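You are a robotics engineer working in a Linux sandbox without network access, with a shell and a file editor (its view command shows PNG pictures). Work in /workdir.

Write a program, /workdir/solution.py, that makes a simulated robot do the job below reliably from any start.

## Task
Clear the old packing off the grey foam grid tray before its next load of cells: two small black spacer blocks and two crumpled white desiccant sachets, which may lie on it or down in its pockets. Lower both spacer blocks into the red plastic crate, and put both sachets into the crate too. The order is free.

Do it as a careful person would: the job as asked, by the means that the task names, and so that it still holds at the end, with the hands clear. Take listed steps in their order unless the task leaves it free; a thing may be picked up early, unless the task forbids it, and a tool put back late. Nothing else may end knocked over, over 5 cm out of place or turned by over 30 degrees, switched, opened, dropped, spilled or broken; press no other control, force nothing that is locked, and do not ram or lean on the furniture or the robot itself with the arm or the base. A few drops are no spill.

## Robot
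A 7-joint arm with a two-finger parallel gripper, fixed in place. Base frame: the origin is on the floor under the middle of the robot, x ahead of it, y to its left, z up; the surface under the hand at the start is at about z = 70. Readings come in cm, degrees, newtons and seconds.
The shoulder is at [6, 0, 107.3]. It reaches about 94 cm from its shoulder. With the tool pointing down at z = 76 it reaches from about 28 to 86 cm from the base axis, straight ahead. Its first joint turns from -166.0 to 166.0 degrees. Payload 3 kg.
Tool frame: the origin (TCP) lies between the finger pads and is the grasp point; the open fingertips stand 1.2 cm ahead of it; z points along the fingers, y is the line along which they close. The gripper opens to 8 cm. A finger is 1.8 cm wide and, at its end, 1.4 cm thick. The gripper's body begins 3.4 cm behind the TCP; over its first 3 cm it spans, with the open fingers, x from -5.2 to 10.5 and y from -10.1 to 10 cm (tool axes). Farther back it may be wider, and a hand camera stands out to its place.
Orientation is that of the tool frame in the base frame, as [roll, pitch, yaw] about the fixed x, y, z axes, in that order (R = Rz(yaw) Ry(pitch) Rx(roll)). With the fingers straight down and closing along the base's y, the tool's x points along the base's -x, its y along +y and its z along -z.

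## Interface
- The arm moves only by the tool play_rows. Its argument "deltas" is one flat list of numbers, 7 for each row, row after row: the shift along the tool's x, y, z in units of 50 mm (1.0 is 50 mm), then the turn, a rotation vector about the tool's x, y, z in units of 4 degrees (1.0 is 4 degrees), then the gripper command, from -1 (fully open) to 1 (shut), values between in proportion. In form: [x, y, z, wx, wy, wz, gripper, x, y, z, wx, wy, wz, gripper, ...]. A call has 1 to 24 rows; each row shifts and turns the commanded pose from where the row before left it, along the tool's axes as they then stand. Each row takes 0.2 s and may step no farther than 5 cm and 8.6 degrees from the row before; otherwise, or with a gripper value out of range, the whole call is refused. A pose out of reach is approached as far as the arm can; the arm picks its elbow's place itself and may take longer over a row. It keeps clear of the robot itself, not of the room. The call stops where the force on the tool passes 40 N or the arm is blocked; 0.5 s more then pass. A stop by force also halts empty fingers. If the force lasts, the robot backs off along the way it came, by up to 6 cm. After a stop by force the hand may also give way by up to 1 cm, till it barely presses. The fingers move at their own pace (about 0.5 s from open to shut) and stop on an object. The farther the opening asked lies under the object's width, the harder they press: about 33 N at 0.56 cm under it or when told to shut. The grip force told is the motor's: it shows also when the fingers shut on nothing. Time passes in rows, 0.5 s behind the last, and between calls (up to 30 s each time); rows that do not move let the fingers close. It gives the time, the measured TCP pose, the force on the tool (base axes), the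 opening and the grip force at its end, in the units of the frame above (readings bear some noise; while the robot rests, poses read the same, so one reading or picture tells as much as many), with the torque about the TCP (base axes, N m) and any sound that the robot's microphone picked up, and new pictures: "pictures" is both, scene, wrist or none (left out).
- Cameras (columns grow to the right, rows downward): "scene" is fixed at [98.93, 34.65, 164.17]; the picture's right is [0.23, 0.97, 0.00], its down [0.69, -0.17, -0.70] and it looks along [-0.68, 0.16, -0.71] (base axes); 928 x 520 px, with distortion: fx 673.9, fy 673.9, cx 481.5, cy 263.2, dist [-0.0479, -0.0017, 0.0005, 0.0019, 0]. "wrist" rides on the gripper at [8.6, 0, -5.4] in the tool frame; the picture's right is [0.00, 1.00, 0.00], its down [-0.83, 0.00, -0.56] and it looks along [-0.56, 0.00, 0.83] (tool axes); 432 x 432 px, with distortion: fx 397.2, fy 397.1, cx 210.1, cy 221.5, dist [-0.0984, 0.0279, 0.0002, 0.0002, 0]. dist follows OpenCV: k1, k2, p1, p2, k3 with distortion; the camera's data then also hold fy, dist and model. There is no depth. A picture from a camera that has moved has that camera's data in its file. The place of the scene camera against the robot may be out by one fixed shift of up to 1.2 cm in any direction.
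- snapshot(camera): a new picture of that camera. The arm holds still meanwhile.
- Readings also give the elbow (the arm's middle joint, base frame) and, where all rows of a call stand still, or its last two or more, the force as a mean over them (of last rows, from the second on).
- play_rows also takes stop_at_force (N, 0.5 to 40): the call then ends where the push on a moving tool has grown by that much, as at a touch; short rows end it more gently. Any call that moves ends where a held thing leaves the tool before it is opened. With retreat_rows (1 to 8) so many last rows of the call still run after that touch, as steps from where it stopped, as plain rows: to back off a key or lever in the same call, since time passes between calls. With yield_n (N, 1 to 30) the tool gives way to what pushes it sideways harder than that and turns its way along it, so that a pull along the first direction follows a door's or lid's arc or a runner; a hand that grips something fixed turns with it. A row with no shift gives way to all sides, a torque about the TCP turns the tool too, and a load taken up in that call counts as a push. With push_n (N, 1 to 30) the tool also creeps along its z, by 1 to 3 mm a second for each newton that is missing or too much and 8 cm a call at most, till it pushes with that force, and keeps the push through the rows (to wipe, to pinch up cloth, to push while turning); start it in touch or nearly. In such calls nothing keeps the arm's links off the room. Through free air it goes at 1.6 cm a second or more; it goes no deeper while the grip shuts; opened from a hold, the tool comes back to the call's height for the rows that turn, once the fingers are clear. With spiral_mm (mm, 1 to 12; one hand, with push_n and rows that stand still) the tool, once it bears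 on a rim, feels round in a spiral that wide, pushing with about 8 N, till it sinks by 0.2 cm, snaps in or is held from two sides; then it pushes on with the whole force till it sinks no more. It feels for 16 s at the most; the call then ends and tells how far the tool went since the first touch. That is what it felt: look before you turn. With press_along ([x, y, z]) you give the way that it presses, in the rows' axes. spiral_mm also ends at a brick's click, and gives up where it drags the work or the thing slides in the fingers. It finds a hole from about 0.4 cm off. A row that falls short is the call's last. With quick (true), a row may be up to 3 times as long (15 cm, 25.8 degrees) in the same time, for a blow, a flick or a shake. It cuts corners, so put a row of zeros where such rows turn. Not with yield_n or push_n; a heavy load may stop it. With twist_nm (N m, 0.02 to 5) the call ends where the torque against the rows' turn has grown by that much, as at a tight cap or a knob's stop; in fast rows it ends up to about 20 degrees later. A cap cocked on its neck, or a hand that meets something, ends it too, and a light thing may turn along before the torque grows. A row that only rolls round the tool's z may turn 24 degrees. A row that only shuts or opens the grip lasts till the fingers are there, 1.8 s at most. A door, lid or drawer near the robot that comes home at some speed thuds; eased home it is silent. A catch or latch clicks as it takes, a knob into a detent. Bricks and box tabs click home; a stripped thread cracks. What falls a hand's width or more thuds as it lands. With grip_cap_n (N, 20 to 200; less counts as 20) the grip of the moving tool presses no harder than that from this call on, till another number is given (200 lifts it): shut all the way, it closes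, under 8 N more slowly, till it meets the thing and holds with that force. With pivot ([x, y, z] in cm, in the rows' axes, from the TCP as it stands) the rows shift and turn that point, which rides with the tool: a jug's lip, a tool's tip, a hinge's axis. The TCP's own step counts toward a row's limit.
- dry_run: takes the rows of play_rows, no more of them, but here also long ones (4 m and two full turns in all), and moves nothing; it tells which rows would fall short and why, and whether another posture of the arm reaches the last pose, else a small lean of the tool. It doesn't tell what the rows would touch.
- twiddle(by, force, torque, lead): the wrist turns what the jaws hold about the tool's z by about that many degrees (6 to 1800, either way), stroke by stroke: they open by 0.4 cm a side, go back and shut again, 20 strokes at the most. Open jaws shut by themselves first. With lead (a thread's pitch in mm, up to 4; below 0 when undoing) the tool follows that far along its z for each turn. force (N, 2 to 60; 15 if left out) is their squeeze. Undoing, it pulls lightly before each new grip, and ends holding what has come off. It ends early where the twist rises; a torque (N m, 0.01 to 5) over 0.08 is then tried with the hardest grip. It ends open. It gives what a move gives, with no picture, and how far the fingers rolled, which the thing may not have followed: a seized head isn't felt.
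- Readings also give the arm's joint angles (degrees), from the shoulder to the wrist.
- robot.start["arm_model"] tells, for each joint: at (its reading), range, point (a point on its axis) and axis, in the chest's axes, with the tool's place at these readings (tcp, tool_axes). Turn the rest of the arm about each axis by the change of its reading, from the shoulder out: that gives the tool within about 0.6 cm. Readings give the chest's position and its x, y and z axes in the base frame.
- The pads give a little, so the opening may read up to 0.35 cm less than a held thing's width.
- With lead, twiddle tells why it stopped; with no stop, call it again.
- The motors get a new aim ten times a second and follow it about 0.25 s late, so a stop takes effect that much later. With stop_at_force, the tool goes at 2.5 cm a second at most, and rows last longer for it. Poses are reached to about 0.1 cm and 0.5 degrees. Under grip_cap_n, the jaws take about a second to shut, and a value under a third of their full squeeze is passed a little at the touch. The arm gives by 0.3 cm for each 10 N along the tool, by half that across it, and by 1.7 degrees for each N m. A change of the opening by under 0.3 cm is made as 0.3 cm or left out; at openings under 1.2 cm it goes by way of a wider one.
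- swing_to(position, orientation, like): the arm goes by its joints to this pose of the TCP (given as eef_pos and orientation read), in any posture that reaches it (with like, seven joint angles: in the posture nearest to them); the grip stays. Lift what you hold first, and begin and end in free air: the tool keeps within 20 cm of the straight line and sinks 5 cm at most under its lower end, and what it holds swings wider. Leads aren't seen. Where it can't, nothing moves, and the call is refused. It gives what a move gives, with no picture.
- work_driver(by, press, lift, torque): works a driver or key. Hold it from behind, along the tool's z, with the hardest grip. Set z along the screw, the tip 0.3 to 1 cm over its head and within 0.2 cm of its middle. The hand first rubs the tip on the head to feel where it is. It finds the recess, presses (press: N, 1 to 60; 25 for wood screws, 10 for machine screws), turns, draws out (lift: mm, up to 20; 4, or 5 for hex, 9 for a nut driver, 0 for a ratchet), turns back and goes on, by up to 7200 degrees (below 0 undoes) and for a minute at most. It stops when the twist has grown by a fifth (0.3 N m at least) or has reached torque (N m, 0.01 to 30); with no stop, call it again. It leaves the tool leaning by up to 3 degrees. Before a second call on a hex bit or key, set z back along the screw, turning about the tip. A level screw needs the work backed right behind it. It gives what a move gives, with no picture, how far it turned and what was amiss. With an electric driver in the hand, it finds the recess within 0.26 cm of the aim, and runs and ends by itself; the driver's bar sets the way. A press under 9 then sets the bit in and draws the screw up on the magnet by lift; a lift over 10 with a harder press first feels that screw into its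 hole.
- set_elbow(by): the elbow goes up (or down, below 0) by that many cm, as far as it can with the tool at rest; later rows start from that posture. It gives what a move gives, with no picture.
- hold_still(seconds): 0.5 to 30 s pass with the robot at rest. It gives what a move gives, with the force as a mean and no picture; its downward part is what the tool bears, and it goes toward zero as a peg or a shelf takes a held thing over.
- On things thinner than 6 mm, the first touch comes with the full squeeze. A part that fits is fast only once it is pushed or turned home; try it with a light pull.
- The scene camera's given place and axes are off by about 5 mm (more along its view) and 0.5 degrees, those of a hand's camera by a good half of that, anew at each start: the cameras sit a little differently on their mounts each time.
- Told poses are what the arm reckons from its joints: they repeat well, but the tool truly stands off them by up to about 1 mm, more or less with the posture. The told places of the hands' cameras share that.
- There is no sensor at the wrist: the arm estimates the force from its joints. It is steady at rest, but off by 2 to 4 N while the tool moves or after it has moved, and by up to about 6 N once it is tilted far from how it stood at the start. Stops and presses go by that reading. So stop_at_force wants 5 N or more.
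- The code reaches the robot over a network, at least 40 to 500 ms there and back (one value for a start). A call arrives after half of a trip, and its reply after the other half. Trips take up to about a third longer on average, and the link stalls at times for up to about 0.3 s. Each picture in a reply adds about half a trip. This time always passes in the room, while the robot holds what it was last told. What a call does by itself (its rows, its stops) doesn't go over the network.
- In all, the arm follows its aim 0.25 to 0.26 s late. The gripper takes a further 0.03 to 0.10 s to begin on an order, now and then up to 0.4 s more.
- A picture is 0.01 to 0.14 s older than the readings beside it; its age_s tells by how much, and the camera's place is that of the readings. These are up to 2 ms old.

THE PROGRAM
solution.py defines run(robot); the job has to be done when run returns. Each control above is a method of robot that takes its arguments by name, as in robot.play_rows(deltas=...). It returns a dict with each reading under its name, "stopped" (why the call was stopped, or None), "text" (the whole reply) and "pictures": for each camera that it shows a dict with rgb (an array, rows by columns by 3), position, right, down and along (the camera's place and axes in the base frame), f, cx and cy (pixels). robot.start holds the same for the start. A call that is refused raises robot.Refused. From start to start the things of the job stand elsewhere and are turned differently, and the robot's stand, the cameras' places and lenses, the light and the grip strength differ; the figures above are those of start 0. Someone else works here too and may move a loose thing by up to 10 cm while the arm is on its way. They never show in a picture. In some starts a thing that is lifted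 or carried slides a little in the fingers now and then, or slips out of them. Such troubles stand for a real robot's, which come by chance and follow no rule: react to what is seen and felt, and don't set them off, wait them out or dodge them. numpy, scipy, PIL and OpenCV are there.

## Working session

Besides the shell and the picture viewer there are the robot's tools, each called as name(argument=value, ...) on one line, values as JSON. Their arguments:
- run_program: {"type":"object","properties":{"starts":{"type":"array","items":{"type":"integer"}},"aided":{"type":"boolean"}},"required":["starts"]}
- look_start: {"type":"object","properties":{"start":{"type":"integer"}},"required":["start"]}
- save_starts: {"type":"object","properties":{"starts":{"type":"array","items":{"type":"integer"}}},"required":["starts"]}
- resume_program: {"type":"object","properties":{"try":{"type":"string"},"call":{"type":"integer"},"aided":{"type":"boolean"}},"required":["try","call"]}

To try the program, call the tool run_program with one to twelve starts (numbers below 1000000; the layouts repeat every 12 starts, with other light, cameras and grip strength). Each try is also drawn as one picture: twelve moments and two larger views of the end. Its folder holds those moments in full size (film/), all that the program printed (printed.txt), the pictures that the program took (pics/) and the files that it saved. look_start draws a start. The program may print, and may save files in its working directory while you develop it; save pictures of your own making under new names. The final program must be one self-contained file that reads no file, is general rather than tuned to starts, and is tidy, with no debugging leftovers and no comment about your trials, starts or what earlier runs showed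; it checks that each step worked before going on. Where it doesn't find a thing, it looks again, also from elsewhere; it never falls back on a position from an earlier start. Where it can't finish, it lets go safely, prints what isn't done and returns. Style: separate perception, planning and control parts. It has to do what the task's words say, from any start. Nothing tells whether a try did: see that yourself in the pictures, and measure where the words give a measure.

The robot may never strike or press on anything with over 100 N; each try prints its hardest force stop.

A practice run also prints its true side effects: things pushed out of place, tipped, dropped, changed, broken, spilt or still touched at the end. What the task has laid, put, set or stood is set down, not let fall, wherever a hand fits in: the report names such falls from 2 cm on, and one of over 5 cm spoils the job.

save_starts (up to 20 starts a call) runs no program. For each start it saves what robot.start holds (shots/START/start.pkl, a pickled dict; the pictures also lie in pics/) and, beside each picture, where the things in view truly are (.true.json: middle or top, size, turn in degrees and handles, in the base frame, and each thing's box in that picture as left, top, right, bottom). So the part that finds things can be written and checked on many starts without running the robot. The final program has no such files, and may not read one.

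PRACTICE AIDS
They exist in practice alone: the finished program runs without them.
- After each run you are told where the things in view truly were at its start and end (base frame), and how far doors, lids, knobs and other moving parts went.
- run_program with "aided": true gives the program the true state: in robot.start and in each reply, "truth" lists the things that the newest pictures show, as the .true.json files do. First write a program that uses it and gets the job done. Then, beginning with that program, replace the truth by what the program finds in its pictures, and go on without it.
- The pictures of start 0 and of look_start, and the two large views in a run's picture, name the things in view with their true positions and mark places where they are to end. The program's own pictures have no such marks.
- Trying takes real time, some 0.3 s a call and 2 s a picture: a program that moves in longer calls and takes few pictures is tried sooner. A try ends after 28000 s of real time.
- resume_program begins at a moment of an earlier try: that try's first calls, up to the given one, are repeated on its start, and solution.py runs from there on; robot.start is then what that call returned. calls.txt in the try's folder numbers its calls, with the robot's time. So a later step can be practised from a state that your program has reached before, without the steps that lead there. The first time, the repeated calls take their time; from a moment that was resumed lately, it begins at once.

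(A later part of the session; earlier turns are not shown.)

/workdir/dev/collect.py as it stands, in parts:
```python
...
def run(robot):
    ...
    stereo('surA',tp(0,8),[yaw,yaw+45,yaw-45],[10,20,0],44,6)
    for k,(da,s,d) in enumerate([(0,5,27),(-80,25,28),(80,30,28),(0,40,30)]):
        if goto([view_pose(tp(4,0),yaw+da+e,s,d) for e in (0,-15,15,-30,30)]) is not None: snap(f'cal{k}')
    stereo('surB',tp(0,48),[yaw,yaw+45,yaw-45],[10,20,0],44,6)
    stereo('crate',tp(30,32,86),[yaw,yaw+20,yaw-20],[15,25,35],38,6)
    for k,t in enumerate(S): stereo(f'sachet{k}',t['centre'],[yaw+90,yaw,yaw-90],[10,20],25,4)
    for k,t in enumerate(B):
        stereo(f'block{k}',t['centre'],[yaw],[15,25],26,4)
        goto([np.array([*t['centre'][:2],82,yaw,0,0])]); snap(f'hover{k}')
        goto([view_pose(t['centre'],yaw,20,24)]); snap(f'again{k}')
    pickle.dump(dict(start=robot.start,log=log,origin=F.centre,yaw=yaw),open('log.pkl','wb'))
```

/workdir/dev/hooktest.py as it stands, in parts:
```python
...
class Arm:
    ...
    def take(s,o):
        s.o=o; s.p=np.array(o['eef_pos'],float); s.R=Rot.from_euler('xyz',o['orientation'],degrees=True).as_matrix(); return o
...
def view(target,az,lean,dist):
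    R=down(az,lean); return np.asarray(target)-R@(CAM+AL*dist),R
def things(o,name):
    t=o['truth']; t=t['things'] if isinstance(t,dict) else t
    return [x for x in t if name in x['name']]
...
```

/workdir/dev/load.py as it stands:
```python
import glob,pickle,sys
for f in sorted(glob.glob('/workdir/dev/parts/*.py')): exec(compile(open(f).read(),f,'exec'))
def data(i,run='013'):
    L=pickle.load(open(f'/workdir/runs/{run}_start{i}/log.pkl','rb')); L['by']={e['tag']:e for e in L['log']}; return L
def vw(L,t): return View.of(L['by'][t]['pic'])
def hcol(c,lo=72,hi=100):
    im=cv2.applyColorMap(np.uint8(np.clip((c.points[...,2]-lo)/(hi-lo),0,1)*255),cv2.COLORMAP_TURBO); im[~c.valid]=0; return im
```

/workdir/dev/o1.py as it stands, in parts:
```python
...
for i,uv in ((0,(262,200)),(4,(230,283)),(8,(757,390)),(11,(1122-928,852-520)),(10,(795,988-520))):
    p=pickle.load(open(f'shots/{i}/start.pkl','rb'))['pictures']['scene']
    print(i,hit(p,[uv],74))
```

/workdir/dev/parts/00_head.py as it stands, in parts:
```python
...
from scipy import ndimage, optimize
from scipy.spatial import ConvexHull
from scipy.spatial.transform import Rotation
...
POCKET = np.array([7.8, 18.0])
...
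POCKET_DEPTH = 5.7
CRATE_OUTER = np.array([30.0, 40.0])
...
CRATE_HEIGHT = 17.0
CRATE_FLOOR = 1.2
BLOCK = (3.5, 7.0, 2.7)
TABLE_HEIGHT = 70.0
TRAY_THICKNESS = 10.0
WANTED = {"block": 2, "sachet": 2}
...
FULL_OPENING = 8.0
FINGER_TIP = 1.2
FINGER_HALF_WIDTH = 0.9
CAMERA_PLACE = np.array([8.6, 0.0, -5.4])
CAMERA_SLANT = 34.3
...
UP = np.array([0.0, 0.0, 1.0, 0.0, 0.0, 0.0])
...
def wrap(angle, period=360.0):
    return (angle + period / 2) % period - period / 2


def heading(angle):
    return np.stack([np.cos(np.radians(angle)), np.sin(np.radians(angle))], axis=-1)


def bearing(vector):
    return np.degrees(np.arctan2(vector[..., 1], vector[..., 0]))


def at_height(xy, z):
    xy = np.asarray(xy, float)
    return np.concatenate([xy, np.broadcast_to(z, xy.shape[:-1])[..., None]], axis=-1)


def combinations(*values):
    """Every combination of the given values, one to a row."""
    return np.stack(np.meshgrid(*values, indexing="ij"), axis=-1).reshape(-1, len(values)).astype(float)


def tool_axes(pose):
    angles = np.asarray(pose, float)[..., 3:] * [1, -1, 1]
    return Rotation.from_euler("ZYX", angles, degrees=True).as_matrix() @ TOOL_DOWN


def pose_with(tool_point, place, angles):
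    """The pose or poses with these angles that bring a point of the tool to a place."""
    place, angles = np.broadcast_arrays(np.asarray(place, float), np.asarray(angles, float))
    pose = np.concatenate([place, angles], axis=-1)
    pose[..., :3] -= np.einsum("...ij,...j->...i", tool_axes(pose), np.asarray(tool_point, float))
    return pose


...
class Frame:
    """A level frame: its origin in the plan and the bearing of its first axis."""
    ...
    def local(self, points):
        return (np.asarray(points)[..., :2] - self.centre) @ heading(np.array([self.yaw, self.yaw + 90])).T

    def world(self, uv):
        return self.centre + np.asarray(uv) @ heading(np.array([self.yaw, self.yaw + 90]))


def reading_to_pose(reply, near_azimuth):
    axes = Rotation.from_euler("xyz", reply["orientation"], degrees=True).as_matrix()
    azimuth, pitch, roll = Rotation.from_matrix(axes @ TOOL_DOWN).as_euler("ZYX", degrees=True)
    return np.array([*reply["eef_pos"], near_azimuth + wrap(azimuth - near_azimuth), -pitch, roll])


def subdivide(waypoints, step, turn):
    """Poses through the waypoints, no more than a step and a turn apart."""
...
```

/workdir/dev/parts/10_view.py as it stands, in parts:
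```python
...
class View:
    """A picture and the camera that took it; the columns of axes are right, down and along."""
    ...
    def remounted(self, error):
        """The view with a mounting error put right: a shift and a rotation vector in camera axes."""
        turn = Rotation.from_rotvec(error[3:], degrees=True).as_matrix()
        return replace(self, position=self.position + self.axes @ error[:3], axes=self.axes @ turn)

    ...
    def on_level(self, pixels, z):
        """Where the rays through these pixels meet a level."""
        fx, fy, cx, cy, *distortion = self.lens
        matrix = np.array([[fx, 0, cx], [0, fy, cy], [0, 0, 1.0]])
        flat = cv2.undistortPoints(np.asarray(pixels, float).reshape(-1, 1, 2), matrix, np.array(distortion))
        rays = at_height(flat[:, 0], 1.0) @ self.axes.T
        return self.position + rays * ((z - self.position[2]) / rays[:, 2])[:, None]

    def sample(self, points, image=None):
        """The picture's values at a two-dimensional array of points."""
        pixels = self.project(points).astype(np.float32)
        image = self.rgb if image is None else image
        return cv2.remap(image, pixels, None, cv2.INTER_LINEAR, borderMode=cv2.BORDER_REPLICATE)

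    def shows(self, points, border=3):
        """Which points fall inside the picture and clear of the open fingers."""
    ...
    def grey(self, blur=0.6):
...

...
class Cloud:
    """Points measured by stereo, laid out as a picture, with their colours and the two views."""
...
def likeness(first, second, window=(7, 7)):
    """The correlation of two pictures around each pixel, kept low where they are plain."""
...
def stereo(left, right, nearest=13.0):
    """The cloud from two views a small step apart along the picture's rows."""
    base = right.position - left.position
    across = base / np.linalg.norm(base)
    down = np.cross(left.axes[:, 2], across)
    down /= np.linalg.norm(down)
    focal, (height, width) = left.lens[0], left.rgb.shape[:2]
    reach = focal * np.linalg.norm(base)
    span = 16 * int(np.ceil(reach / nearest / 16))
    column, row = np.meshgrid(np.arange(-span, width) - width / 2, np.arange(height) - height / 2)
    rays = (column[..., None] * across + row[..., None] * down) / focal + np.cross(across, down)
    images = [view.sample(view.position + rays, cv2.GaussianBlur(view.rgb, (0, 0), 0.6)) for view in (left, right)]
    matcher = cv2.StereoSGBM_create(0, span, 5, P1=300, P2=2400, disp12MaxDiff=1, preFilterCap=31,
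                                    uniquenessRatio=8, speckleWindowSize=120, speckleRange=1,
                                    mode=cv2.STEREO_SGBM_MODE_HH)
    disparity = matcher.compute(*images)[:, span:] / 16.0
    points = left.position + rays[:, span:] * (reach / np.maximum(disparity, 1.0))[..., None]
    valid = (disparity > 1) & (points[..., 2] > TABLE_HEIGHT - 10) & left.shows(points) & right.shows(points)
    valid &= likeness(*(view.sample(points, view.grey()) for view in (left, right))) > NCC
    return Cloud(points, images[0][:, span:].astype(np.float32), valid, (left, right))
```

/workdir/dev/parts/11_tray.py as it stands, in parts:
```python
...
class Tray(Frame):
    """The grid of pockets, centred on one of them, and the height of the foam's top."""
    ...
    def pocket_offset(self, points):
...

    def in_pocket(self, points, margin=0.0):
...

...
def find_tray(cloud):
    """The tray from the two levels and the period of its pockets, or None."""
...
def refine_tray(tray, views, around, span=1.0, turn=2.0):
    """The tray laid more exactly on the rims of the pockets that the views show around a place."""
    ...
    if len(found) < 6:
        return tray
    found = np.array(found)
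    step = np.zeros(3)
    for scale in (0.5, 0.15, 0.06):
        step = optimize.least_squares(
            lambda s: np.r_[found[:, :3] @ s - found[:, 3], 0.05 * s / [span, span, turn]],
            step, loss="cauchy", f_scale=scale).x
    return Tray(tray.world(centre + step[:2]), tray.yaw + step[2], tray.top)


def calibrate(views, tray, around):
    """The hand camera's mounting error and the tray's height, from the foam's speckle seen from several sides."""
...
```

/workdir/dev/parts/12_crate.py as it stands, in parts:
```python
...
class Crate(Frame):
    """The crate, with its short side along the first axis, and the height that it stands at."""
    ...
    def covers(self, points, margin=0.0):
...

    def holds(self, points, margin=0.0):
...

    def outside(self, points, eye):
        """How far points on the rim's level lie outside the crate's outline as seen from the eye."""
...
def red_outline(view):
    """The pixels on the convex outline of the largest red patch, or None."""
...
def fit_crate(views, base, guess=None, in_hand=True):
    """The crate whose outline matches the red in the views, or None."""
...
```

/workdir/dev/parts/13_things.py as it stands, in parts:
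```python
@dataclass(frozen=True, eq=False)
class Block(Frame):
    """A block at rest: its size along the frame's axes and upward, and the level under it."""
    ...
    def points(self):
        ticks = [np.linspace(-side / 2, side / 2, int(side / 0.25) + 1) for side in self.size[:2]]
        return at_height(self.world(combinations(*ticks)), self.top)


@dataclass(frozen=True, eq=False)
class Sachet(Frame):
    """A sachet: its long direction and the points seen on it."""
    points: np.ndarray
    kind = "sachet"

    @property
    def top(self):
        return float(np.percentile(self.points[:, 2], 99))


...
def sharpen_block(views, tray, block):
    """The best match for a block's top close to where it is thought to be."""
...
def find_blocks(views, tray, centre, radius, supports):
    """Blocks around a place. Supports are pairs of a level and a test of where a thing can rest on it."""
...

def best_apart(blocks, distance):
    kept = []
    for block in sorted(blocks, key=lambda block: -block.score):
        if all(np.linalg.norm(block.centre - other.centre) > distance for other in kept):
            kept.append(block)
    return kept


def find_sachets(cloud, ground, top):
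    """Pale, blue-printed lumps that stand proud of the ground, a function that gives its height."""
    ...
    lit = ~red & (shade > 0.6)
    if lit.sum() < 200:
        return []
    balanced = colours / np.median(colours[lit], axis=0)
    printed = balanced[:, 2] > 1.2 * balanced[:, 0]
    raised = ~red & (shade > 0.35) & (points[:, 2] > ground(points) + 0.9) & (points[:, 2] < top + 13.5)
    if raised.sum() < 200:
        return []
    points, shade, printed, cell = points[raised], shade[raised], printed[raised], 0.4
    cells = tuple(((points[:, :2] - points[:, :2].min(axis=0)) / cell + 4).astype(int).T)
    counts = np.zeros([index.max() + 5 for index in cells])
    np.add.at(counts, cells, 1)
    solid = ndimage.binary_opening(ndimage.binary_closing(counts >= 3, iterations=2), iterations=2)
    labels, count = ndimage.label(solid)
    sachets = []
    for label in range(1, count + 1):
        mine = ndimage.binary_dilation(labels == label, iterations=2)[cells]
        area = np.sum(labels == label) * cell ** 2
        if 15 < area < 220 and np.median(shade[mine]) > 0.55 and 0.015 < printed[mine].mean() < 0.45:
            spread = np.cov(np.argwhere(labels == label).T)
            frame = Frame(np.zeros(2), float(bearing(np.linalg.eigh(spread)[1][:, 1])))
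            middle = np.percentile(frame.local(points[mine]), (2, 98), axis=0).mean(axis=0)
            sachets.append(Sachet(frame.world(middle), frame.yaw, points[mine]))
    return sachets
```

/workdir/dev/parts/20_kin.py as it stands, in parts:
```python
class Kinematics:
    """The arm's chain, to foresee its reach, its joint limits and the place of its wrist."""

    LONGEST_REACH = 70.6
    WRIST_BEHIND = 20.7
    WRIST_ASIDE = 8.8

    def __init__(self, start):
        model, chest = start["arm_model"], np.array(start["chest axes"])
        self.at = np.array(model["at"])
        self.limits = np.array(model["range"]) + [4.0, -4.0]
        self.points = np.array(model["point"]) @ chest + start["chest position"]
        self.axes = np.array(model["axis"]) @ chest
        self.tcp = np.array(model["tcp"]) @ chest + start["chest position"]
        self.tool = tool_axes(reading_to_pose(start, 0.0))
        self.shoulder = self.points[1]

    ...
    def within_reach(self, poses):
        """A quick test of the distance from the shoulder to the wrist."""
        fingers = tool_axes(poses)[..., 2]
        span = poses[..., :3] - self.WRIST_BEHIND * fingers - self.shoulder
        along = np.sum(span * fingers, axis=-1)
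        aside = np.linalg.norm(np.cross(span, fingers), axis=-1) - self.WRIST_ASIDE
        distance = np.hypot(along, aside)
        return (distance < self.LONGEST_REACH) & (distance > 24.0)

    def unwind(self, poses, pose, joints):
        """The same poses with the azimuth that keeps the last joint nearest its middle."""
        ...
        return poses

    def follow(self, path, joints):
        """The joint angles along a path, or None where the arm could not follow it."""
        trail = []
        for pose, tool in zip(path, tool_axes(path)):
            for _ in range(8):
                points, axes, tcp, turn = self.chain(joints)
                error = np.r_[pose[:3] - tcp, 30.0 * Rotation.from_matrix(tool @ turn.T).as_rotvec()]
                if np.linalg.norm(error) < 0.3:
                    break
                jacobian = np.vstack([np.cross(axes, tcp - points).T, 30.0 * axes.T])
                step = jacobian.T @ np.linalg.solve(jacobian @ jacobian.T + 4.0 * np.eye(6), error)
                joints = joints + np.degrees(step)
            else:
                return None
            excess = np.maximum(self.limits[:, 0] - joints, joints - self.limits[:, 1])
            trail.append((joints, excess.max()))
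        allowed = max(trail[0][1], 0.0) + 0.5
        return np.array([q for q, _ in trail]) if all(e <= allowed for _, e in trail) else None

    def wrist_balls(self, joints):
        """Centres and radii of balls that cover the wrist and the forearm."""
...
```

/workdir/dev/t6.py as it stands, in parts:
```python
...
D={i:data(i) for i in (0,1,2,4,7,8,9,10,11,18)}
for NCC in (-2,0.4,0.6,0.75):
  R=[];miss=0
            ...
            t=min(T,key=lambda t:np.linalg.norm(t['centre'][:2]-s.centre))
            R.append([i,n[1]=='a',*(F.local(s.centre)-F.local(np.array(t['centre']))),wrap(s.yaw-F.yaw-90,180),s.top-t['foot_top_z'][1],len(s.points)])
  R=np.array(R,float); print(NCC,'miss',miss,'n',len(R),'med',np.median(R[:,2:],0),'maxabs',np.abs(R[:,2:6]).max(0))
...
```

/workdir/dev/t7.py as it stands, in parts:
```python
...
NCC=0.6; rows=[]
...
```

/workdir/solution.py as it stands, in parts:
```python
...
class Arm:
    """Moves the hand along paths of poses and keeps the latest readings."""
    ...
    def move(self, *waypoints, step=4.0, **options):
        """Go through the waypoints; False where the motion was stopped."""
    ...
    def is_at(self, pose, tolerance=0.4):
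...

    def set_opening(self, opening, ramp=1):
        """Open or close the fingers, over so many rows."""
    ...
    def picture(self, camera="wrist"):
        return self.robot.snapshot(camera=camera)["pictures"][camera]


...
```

View /workdir/dev/sheet.png

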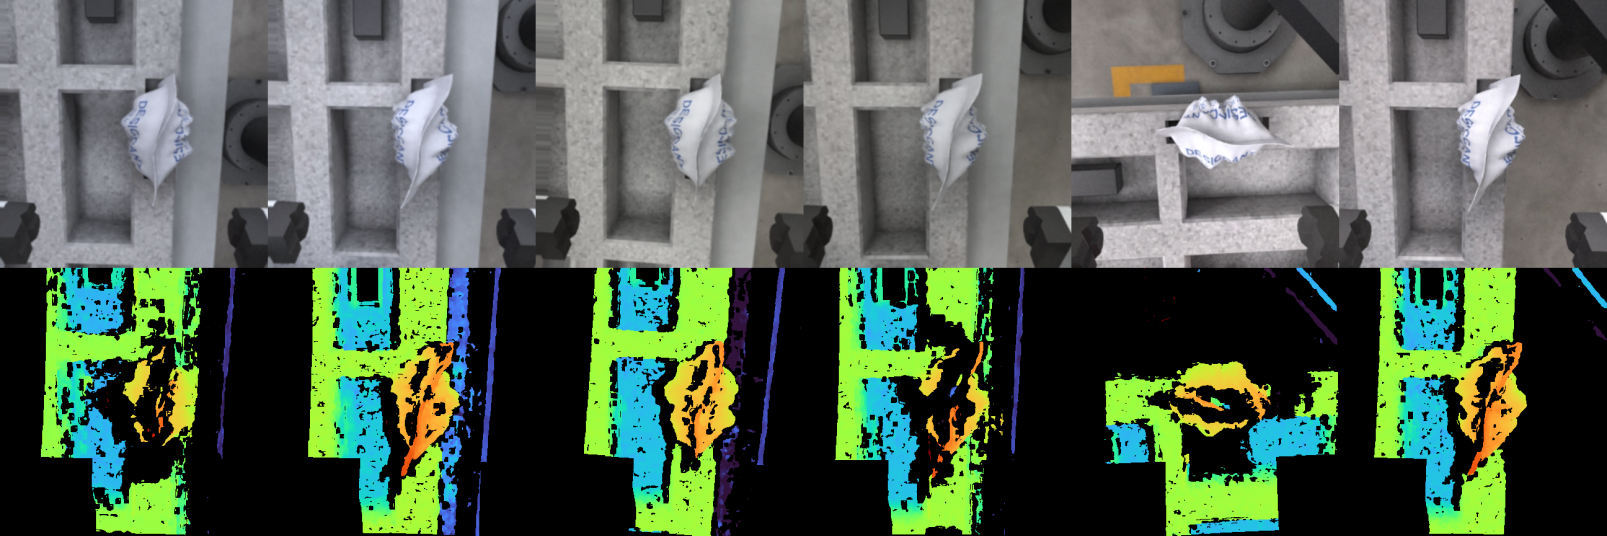

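```bash
cd /workdir; cat > dev/t8.py <<'E'
exec(open('/workdir/dev/load.py').read())
np.set_printoptions(precision=2,suppress=True,linewidth=200)
cal=pickle.load(open('dev/cal.pkl','rb'))
sift=cv2.SIFT_create(contrastThreshold=0.01)
for i in (2,4,18,0):
  L=data(i); err,top=cal[i]
  for n in ('surA','surB','crate','sachet0','sachet1','block0','block1'):
    if n+'L' not in L['by']: continue
    left,right=vw(L,n+'L').remounted(err),vw(L,n+'R').remounted(err)
    base = right.position - left.position
    across = base / np.linalg.norm(base)
    down = np.cross(left.axes[:, 2], across); down /= np.linalg.norm(down)
    focal=left.lens[0]
    column, row = np.meshgrid(np.arange(432) - 216, np.arange(432) - 216)
    rays = (column[..., None] * across + row[..., None] * down) / focal + np.cross(across, down)
    I=[cv2.cvtColor(v.sample(v.position+rays),cv2.COLOR_RGB2GRAY) for v in (left,right)]
    (k0,d0),(k1,d1)=[sift.detectAndCompute(x,None) for x in I]
    m=[a for a,b in cv2.BFMatcher().knnMatch(d0,d1,2) if a.distance<.7*b.distance]
    P=np.array([[*k0[a.queryIdx].pt,*k1[a.trainIdx].pt] for a in m]); dy=P[:,3]-P[:,1]; dx=P[:,0]-P[:,2]
    ok=(np.abs(dy)<4)&(dx>10); P,dy,dx=P[ok],dy[ok],dx[ok]
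    A=np.c_[np.ones(len(P)),(P[:,0]-216)/200,(P[:,1]-216)/200]
    c=optimize.least_squares(lambda c:A@c-dy,np.zeros(3),loss='cauchy',f_scale=.3).x
    print(i,n,len(P),c,'age',L['by'][n+'L']['pic'].get('age_s'),L['by'][n+'R']['pic'].get('age_s'),(L['by'][n+'R']['pose']-L['by'][n+'L']['pose']))
E
python dev/t8.py
```

```text
2 surA 636 [ 0.24  0.05 -0.01] age 0.082 0.084 [-4.21  4.26 -0.08 -0.1   0.   -0.1 ]
2 surB 434 [ 0.53 -0.02  0.04] age 0.085 0.094 [-4.49  4.24  0.15  0.2  -0.1   0.5 ]
2 crate 166 [ 0.64  0.23 -0.2 ] age 0.108 0.083 [-4.25  4.36  0.01  0.    0.2   0.2 ]
2 sachet0 386 [-0.29 -0.01 -0.16] age 0.098 0.104 [-2.88 -2.92 -0.11 -0.    0.1  -0.1 ]
2 sachet1 385 [ 0.86  0.16 -0.17] age 0.095 0.103 [-2.51 -2.75 -0.18  0.5   0.    0.1 ]
2 block0 416 [-0.42 -0.15 -0.24] age 0.096 0.085 [-2.67  2.98  0.01  0.3   0.8  -0.4 ]
2 block1 311 [ 0.11 -0.05 -0.07] age 0.113 0.087 [-2.64  2.71  0.02  0.1  -0.2  -0.5 ]
4 surA 608 [-0.08  0.13  0.01] age 0.019 0.028 [-4.25  4.24  0.07  0.5   0.   -0.1 ]
4 surB 533 [-0.06 -0.05 -0.11] age 0.027 0.026 [-4.04  4.29  0.11 -0.1   0.   -0.1 ]
4 crate 208 [ 0.07 -0.13 -0.04] age 0.021 0.039 [-4.27  4.09  0.03 -0.5   0.1   0.3 ]
4 sachet0 434 [-0.15 -0.02  0.13] age 0.015 0.033 [-2.82 -2.91 -0.25  0.5   0.6   0.  ]
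4 sachet1 365 [ 0.12 -0.05 -0.02] age 0.034 0.019 [-2.88 -3.02  0.02  0.1   0.1   0.3 ]
4 block0 368 [-0.69 -0.1   0.08] age 0.018 0.013 [-2.93  2.77  0.02  0.    0.1  -0.1 ]
4 block1 301 [ 0.2  -0.13 -0.05] age 0.022 0.021 [-2.82  2.83 -0.04  0.    0.1  -0.1 ]
18 surA 459 [-0.04 -0.1   0.01] age 0.033 0.024 [-4.32  4.34  0.11 -0.2   0.6  -0.2 ]
18 crate 164 [ 0.13 -0.23 -0.02] age 0.034 0.046 [-4.09  4.17 -0.1   0.    0.    0.  ]
18 sachet0 463 [-0.38  0.05 -0.15] age 0.027 0.04 [-2.93  3.11  0.17 -0.1  -0.3  -0.3 ]
18 sachet1 305 [-0.08 -0.03  0.03] age 0.044 0.027 [-2.84 -2.9  -0.01 -0.1   0.1  -0.1 ]
18 block0 355 [ 0.17 -0.09  0.11] age 0.046 0.046 [-2.77  2.72 -0.09  0.5  -0.1   0.  ]
18 block1 261 [-0.41 -0.16 -0.11] age 0.033 0.035 [-2.7   2.81 -0.07 -0.    0.2  -0.  ]
0 surA 328 [ 0.06 -0.14 -0.04] age 0.023 0.039 [-4.16  4.19  0.    0.1   0.3  -0.5 ]
0 surB 273 [-0.3   0.01 -0.17] age 0.024 0.036 [-4.02  4.33  0.17 -0.5   0.1   0.3 ]
0 crate 143 [-0.04  0.24 -0.01] age 0.041 0.02 [-4.13  4.22  0.24 -0.    0.4  -0.5 ]
0 sachet0 285 [ 0.57 -0.11  0.15] age 0.045 0.037 [-2.68 -2.9  -0.07 -0.1  -0.4  -0.5 ]
0 sachet1 226 [ 0.72 -0.1   0.06] age 0.038 0.031 [-2.77 -2.93 -0.12  0.2  -0.3   0.3 ]
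0 block0 260 [ 0.53  0.01 -0.07] age 0.042 0.031 [-2.64  2.93  0.17 -0.2   0.8  -0.2 ]
0 block1 265 [-0.23  0.09 -0.24] age 0.021 0.024 [-2.72  2.89 -0.01  0.    0.1  -0.1 ]
```

```bash
cd /workdir; cat > dev/t8.py <<'E'
exec(open('/workdir/dev/load.py').read())
np.set_printoptions(precision=2,suppress=True,linewidth=200)
cal=pickle.load(open('dev/cal.pkl','rb'))
for i in (2,4,18):
  L=data(i); err,top=cal[i]
  for n in ('sachet0','sachet1','block0'):
    left,right=vw(L,n+'L').remounted(err),vw(L,n+'R').remounted(err)
    c=stereo(left,right)
    a,b=[v.sample(c.points)[c.valid].astype(float) for v in (left,right)]
    print(i,n,c.valid.mean().round(2),np.median(a/np.maximum(b,1),0),[cv2.Laplacian(v.grey(),cv2.CV_32F).std().round(2) for v in (left,right)])
E
python dev/t8.py
```

```text
2 sachet0 0.32 [0.84 0.84 0.84] [np.float32(4.57), np.float32(5.19)]
2 sachet1 0.41 [0.97 0.97 0.97] [np.float32(4.87), np.float32(4.82)]
2 block0 0.45 [1.04 1.04 1.04] [np.float32(3.83), np.float32(3.78)]
4 sachet0 0.41 [1.04 1.04 1.04] [np.float32(4.91), np.float32(4.71)]
4 sachet1 0.32 [0.86 0.86 0.86] [np.float32(4.49), np.float32(5.03)]
4 block0 0.46 [1.06 1.06 1.06] [np.float32(3.48), np.float32(3.45)]
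18 sachet0 0.27 [1.14 1.14 1.14] [np.float32(8.34), np.float32(7.51)]
18 sachet1 0.35 [0.98 0.98 0.98] [np.float32(7.59), np.float32(7.32)]
18 block0 0.44 [0.97 0.97 0.97] [np.float32(5.32), np.float32(5.63)]
```

```bash
cd /workdir; python - <<'E'
p='/workdir/dev/parts/10_view.py'; s=open(p).read()
i=s.index('    images = [view.sample(view.position + rays')
s=s[:i]+'''    first, second = (view.sample(view.position + rays, cv2.GaussianBlur(view.rgb, (0, 0), 0.6)) for view in (left, right))
    matcher = cv2.StereoSGBM_create(0, span, 5, P1=300, P2=2400, disp12MaxDiff=1, preFilterCap=31,
                                    uniquenessRatio=8, speckleWindowSize=120, speckleRange=1,
                                    mode=cv2.STEREO_SGBM_MODE_HH)
    gain = 1.0
    for _ in range(2):
        disparity = matcher.compute(first, cv2.convertScaleAbs(second, alpha=gain))[:, span:] / 16.0
        points = left.position + rays[:, span:] * (reach / np.maximum(disparity, 1.0))[..., None]
        greys = [view.sample(points, view.grey()) + 1 for view in (left, right)]
        valid = (disparity > 1) & (points[..., 2] > TABLE_HEIGHT - 10) & left.shows(points) & right.shows(points)
        valid &= likeness(*greys) > NCC
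        if valid.any():
            gain = float(np.median((greys[0] / greys[1])[valid]))
    return Cloud(points, first[:, span:].astype(np.float32), valid, (left, right))
'''
open(p,'w').write(s)
E
sed -i 's/for NCC in (-2,0.4,0.6,0.75)/for NCC in (-2,0.3,0.6)/' dev/t6.py; python dev/t6.py; python dev/t7.py
```

```text
-2 miss 0 n 38 med [  -0.1   -0.4   -7.9   -0.6 9997. ] maxabs [ 1.7  5.6 28.5  1.5]
[[   9.     0.    -0.4   -0.1   28.5   -0.6 6040. ]
 [  10.     0.    -1.7   -5.6  -13.9   -0.5 7293. ]]
0.3 miss 0 n 38 med [  -0.1   -0.3   -4.1   -0.6 8395.5] maxabs [ 0.9  0.7 18.6  1.5]
[]
0.6 miss 0 n 38 med [  -0.    -0.3   -3.8   -0.6 7343. ] maxabs [ 0.8  0.8 26.   1.6]
[[   9.     0.    -0.3   -0.2   26.    -0.6 5279. ]]
2 sachet0 [0]
2 sachet1 [-7]
4 sachet0 [-7]
4 sachet1 [-7]
18 sachet0 [-2]
18 sachet1 [-10]
```

View /workdir/dev/sheet.png

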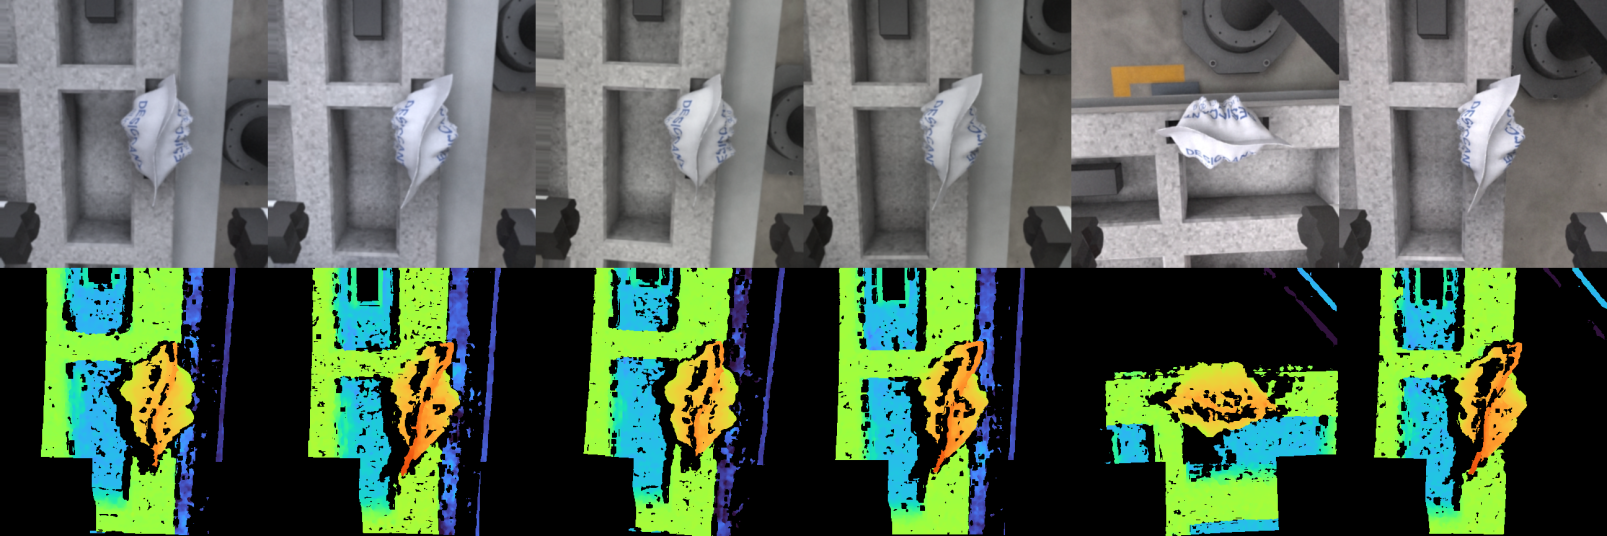

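```bash
cd /workdir; sed -i '/^NCC=0.6$/d; s/likeness(\*greys) > NCC/likeness(*greys) > 0.35/' dev/parts/10_view.py
cat > dev/t9.py <<'E'
exec(open('/workdir/dev/load.py').read())
import time
np.set_printoptions(precision=1,suppress=True,linewidth=200)
cal=pickle.load(open('dev/cal.pkl','rb'))
def tr(e,name):
    T=e['truth']; T=T['things'] if isinstance(T,dict) else T; return [t for t in T if name in t['name']]
for i in (0,1,2,4,7,8,9,10,11,18):
    L=data(i); F=Frame(L['origin'],L['yaw']); err,top=cal[i]; tray=Tray(F.centre,F.yaw,top); out=[]
    sup=[(top-POCKET_DEPTH,lambda c,k:tray.in_pocket(c,1)&tray.in_pocket(k,-.4).all(1)),(top,lambda c,k:~tray.in_pocket(c,.3))]
    for n,tg in (('surA',[0,8]),('surB',[0,48])):
        if n+'L' not in L['by']: continue
        t0=time.time(); B=find_blocks([vw(L,n+s).remounted(err) for s in 'LR'],tray,F.world(tg),20,sup)
        out.append(f"{n[-1]}{[round(b.score,2) for b in B]}{time.time()-t0:.1f}s")
    for k in (0,1):
        if f'block{k}L' not in L['by'] or f'hover{k}' not in L['by']: continue
        V=[vw(L,f'block{k}{s}').remounted(err) for s in 'LR']
        B=find_blocks(V,tray,F.world([0,41.7*k]),10,sup); b=B[0]
        h=vw(L,f'hover{k}').remounted(err)
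        t=min(tr(L['by'][f'hover{k}'],'block'),key=lambda t:np.linalg.norm(t['centre'][:2]-b.centre))
        s=sharpen_block([h],tray,b)
        fake=[sharpen_block([h],tray,replace(s,centre=s.world(d))).score for d in ([0,1.2],[0,3],[1.2,0])]
        out.append(f"|{[round(b.score,2) for b in B]} true{F.local(np.array(t['centre']))-F.local(b.centre)} hov{F.local(s.centre)-F.local(b.centre)} {s.score:.2f} f{np.array(fake)*100}")
    print(i,' '.join(out))
E
python dev/t9.py
```

```text
0 A[0.72]2.0s B[0.71]1.6s |[0.73] true[-0.2 -0.1] hov[-0.1 -0.1] 0.78 f[38.6 27.6 45.3] |[0.72] true[-0.1 -0.1] hov[ 0.1 -0.1] 0.81 f[36.9 22.2 48. ]
1 A[np.float32(0.66)]1.6s B[0.72]1.5s
2 A[0.68]1.6s B[0.68]1.9s |[0.73] true[ 0.6 -3.2] hov[ 0.2 -0.4] 0.16 f[13.1 25.6 17.7] |[0.74] true[ 0.1 -0.1] hov[-0.1  0. ] 0.72 f[26.8 27.5 48.1]
4 A[0.69]1.7s B[0.72]1.5s |[0.73] true[-0.1 -0.1] hov[-0.1  0. ] 0.76 f[33.4 43.  32.7] |[0.75] true[ 0.1 -0.1] hov[-0.1 -0. ] 0.73 f[37.  45.8 43.5]
7 A[0.7]1.6s B[0.73]1.7s |[0.8] true[-0.1  0. ] hov[-0.2 -0.1] 0.75 f[31.5 22.8 50.1] |[0.77] true[-0.2 -0.1] hov[-0.2 -0.1] 0.78 f[27.9 31.8 54.6]
8 A[0.78]1.6s B[0.79]1.5s |[0.78] true[-0.1  0.1] hov[-0.1 -0. ] 0.76 f[39.9 40.2 48.8] |[0.81] true[0.2 0.1] hov[0. 0.] 0.78 f[26.5 29.1 41.1]
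9 A[0.75]1.8s B[0.78]1.6s |[0.74] true[-0.1 -0.1] hov[-0.1 -0.1] 0.78 f[38.  32.1 45.6] |[0.74] true[-0.1 -0.1] hov[-0.2  0. ] 0.78 f[36.8 39.3 44.8]
10 A[np.float32(0.62)]1.8s B[0.68]1.5s |[0.77] true[0.1 0. ] hov[-0.1  0.1] 0.72 f[35.2 21.4 46.2] |[0.7] true[ 0. -0.] hov[-0.2 -0.1] 0.80 f[35.7 19.  45.1]
11 A[0.7]1.6s B[0.73, 0.52]2.1s |[0.73] true[-0.  -0.1] hov[-0.2  0. ] 0.80 f[25.3 25.7 45.6]
18 A[np.float32(0.68)]1.7s |[0.77] true[-0.1 -0. ] hov[-0.2 -0.1] 0.72 f[42.2 30.6 56.4] |[0.74] true[ 0. -0.] hov[-0.1 -0.1] 0.81 f[33.1 25.3 53.3]
```

```bash
cd /workdir; python - <<'E'
p='dev/parts/00_head.py'; s=open(p).read()
s=s.replace("from scipy.spatial import ConvexHull","from scipy.spatial import ConvexHull, KDTree")
s=s.replace("BLOCK = (3.5, 7.0, 2.7)\n","BLOCK = (3.5, 7.0, 2.7)\nSACHET_LENGTH = 11.5\n")
s=s.replace('''@dataclass(frozen=True, eq=False)
class Frame:''','''def distance(first, second):
    """Distance in the plan."""
    return np.linalg.norm(np.asarray(first)[..., :2] - np.asarray(second)[..., :2], axis=-1)


@dataclass(frozen=True, eq=False)
class Frame:''')
open(p,'w').write(s)
p='dev/parts/11_tray.py'; s=open(p).read()
s=s.replace("""    return Tray(tray.world(centre + step[:2]), tray.yaw + step[2], tray.top)
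""","""    return Tray(tray.world(centre + step[:2]), tray.yaw + step[2], tray.top)
""")
open(p,'w').write(s)
p='dev/parts/20_kin.py'; s=open(p).read()
s=s.replace('''class Kinematics:
''','''# ======================================================================================== planning

class Kinematics:
''')
s=s.replace('''    WRIST_ASIDE = 8.8
''','''    WRIST_ASIDE = 8.8
    MOST_LEAN_BACK = -40.0
''')
s=s.replace('''[4.0, -4.0]
''','''[4.0, -4.0]
        self.limits[1, 0] = self.MOST_LEAN_BACK
''')
s=s.replace('''        distance = np.hypot(along, aside)
        return (distance < self.LONGEST_REACH) & (distance > 24.0)''','''        reach = np.hypot(along, aside)
        return (reach < self.LONGEST_REACH) & (reach > 24.0)''')
open(p,'w').write(s)
p='dev/parts/13_things.py'; s=open(p).read()
s=s.replace('''def best_apart(blocks, distance):
    kept = []
    for block in sorted(blocks, key=lambda block: -block.score):
        if all(np.linalg.norm(block.centre - other.centre) > distance for other in kept):''','''def best_apart(blocks, spacing):
    kept = []
    for block in sorted(blocks, key=lambda block: -block.score):
        if all(distance(block.centre, other.centre) > spacing for other in kept):''')
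s=s.replace('''        return at_height(self.world(combinations(*ticks)), self.top)
''','''        return at_height(self.world(combinations(*ticks)), self.top)

    def still_shown(self, view, tray):
        match = sharpen_block([view], tray, self)
        return match.score > 0.6 and distance(match.centre, self.centre) < 0.5
''')
s=s.replace('''    """A sachet: its long direction and the points seen on it."""
    points: np.ndarray
    kind = "sachet"

    @property
    def top(self):
        return float(np.percentile(self.points[:, 2], 99))
''','''    """A sachet: its long direction, the points seen on it and their colours."""
    points: np.ndarray
    colours: np.ndarray
    kind = "sachet"

    @property
    def top(self):
        return float(np.percentile(self.points[:, 2], 99))

    @property
    def base(self):
        """The lowest that its hidden underside can be."""
        return self.top - SACHET_LENGTH

    def print_match(self, view):
        """How well the print on the side that faces the view lies where it was seen before."""
        near_side = view.shows(self.points) & ((self.points - [*self.centre, self.top - 6]) @ view.axes[:, 2] < 0)
        if near_side.sum() < 100:
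            return 1.0
        points, before = self.points[near_side][:20000], self.colours[near_side][:20000]
        now = view.sample(points[None], cv2.GaussianBlur(view.rgb, (0, 0), 2.0))[0]
        return np.corrcoef([np.log((shade[:, 2] + 5.0) / (shade[:, 0] + 5.0)) for shade in (before, now)])[0, 1]

    def still_shown(self, view, tray):
        return self.print_match(view) > 0.2
''')
s=s.replace("points, shade, printed, cell = points[raised], shade[raised], printed[raised], 0.4","points, colours, shade, printed, cell = points[raised], colours[raised], shade[raised], printed[raised], 0.4")
s=s.replace("Sachet(frame.world(middle), frame.yaw, points[mine])","Sachet(frame.world(middle), frame.yaw, points[mine], colours[mine])")
open(p,'w').write(s)
E
cat > dev/parts/14_site.py <<'E'
class Site:
    """What the pictures have shown of the work place so far."""

    def __init__(self):
        self.tray = None
        self.crate = None
        self.things = []
        self.clutter = np.zeros((0, 3))
        self.spots = combinations(*[np.arange(-100.0, 101.0, 4.0)] * 2)
        self.near_foam = np.zeros(len(self.spots), bool)
        self.searched = np.zeros(len(self.spots), bool)

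    def ground(self, points, tray_margin=0.0, crate_margin=0.0):
        """The height of the tray and the crate, with their walls thickened by the margins."""
        if self.tray is None or self.crate is None:
            return np.full(points.shape[:-1], TABLE_HEIGHT + TRAY_THICKNESS + CRATE_HEIGHT)
        crate = np.where(self.crate.holds(points, crate_margin), self.crate.floor, self.crate.rim)
        return np.where(self.crate.covers(points, crate_margin), crate, self.tray.height(points, tray_margin))

    def in_sight(self, eyes, places):
        """Whether the crate leaves the line from an eye to a place free."""
        if self.crate is None:
            return np.ones(np.broadcast(eyes, places).shape[:-1], bool)
        line = places + np.linspace(0, 1, 60).reshape(-1, 1, 1) * (eyes - places)
        return ~np.any(self.crate.covers(line) & ~self.crate.holds(line) & (line[..., 2] < self.crate.rim), axis=0)

    def loose(self):
        return [thing for thing in self.things if not self.crate.holds(thing.centre)]

    def stored(self, kind):
        return [thing for thing in self.things if thing.kind == kind and self.crate.holds(thing.centre)]

    def supports(self):
        """The levels that a block can rest on, each with a test of its middle and its corners."""
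        tray, crate = self.tray, self.crate
        return [(tray.top - POCKET_DEPTH, lambda middle, corners: tray.in_pocket(middle, 1.0)
                 & tray.in_pocket(corners, -0.4).all(axis=1) & ~crate.covers(middle)),
                (tray.top, lambda middle, corners: ~tray.in_pocket(middle, 0.3) & ~crate.covers(corners, -1.5).any(axis=1)),
                (crate.floor, lambda middle, corners: crate.holds(corners, -1.0).all(axis=1))]

    def take_in(self, cloud, target, radius, least_score):
        """Bring the things, the clutter and the searched ground around a place up to date with a cloud."""
        def examined(places):
            places = at_height(np.reshape(places, (-1, 2)), self.tray.top + 2.0)
            seen = [view.shows(places, border=30) & self.in_sight(view.position, places) for view in cloud.views]
            return np.all(seen, axis=0) & (distance(places, target) < radius)

        if not self.crate.covers(target):
            self.tray = refine_tray(self.tray, cloud.views, target)
        blocks = find_blocks(cloud.views, self.tray, target[:2], radius, self.supports())
        sachets = find_sachets(cloud, lambda points: self.ground(points, 0.6, 0.6), self.tray.top)
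        found = sachets + [block for block in blocks if block.score > least_score]
        found = [thing for thing in found if examined(thing.centre)[0]]
        self.things = found + [
            old for old in self.things if not examined(old.centre)[0]
            and not any(new.kind == old.kind and distance(new.centre, old.centre) < 5.0 for new in found)]

        points = cloud.points[cloud.valid]
        foam = points[np.abs(points[:, 2] - self.tray.top) < 0.5][::20]
        self.near_foam |= KDTree(foam[:, :2]).query(self.spots, k=[5])[0][:, 0] < 10.0
        self.searched |= examined(self.spots) | (distance(self.spots, target) < 6.0)

        points = points[(points[:, 2] > self.tray.top + 1.5) & ~self.crate.covers(points, 3.0)]
        cells, counts = np.unique(np.round(points), axis=0, return_counts=True)
        clutter = np.vstack([self.clutter[~examined(self.clutter[:, :2])], cells[counts > 20]])
        for thing in self.things + sachets:
            clutter = clutter[distance(clutter, thing.centre) > 9.0]
        self.clutter = clutter

    def forget_search(self, place, radius):
        self.searched &= distance(self.spots, place) > radius

    def next_place(self, around, shoulder):
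        """Where to look so as to cover the most unsearched ground near a place, or None."""
        spots = self.spots[self.near_foam & ~self.searched & ~self.crate.covers(self.spots)
                           & (np.abs(distance(self.spots, shoulder) - 56.0) < 32.0)]
        if len(spots) == 0:
            return None
        gains = np.maximum(1 - (distance(spots[:, None], spots) / 20.0) ** 2, 0) @ np.exp(-distance(spots, around) / 20.0)
        return at_height(spots[gains.argmax()], self.tray.top)


E
cat > dev/parts/21_plan.py <<'E'
def box_points(x, y, *levels):
    return combinations(*[np.linspace(low, high, int(np.ceil((high - low) / 2.0)) + 1) for low, high in (x, y)], levels)


HAND_BODY = np.vstack([
    box_points((-2.0, 2.0), (-10.2, 10.2), -3.5),
    box_points((-3.2, 3.2), (-10.2, 10.2), -5.5),
    box_points((-5.2, -3.2), (-4.0, 4.0), -4.4, -8.3),
    box_points((7.5, 11.1), (-2.5, 2.5), -4.9, -8.5),
    box_points((4.0, 6.0), (-2.0, 2.0), -8.5),
    box_points((-4.4, 4.4), (-3.0, 3.0), -10.0, -15.5),
    box_points((-2.0, 2.0), (-8.8, 8.8), -13.0)])


def hand_shape(opening):
    """Points on the hand, in the tool's axes, for one opening or an array of them."""
    x, side, z = combinations((-1.0, 1.0), (-1, 1), [FINGER_TIP, FINGER_TIP, *np.linspace(-0.75, -2.75, 9)]).T
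    thickness = np.interp(z, (-2.75, -0.75), (2.6, 1.4)) * (np.arange(len(z)) % 11 > 0)
    y = side * (np.asarray(opening, float)[..., None] / 2 + thickness)
    fingers = np.stack(np.broadcast_arrays(x, y, z), axis=-1)
    return np.concatenate([fingers, np.broadcast_to(HAND_BODY, fingers.shape[:-2] + HAND_BODY.shape)], axis=-2)


def carried_shape(thing, pose):
    """Points on a thing's top and under it, in the axes of the tool that holds it."""
    _, keep = np.unique(np.round(thing.points[:, :2] / 1.2), axis=0, return_index=True)
    top = thing.points[keep]
    return (np.vstack([top, at_height(top[:, :2], thing.base)]) - pose[:3]) @ tool_axes(pose)


class Obstacles:
    """The heights that the hand has to keep above, with a margin round them."""

    CELL, HALF = 0.5, 260

    def __init__(self, site, things, margin=0.0):
        self.site, self.margin = site, margin
        points = np.vstack([site.clutter, *[thing.points for thing in things]])
        heights = np.zeros((2 * self.HALF,) * 2, np.float32)
        np.maximum.at(heights, self._cells(points), points[:, 2])
        size = 2 * round((0.8 + margin) / self.CELL) + 1
        self.heights = cv2.dilate(heights, cv2.getStructuringElement(cv2.MORPH_ELLIPSE, (size, size)))

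    def _cells(self, points):
        cells = np.clip(np.round(points[..., :2] / self.CELL) + self.HALF, 0, 2 * self.HALF - 1).astype(int)
        return cells[..., 0], cells[..., 1]

    def height(self, points):
        ground = self.site.ground(points, 0.05 + self.margin, 0.8 + self.margin)
        return np.maximum(ground, self.heights[self._cells(points)])

    def lowest(self, poses, shape):
        """The height of the TCP at which a shape, lowered at each pose, would first touch."""
        points = shape @ tool_axes(poses).transpose(0, 2, 1)
        return (self.height(points + poses[:, None, :3]) - points[..., 2]).max(axis=1)


@dataclass(frozen=True, eq=False)
class Plan:
    """A way through free air that ends straight above a goal."""
    route: list
    goal: np.ndarray
    opening: float


def block_grasps(block, obstacles):
    """Poses that take a block by two opposite faces, their openings and their costs."""
    axis, flip, skew, shift, slide, lean, slack = combinations(
        (0, 1), (0, 180), (-22, -14, -7, 0, 7, 14, 22), (-0.25, 0, 0.25), (-1.2, -0.6, 0, 0.6, 1.2),
        (-16, -8, 0, 8, 16), (0.9, 2.4)).T
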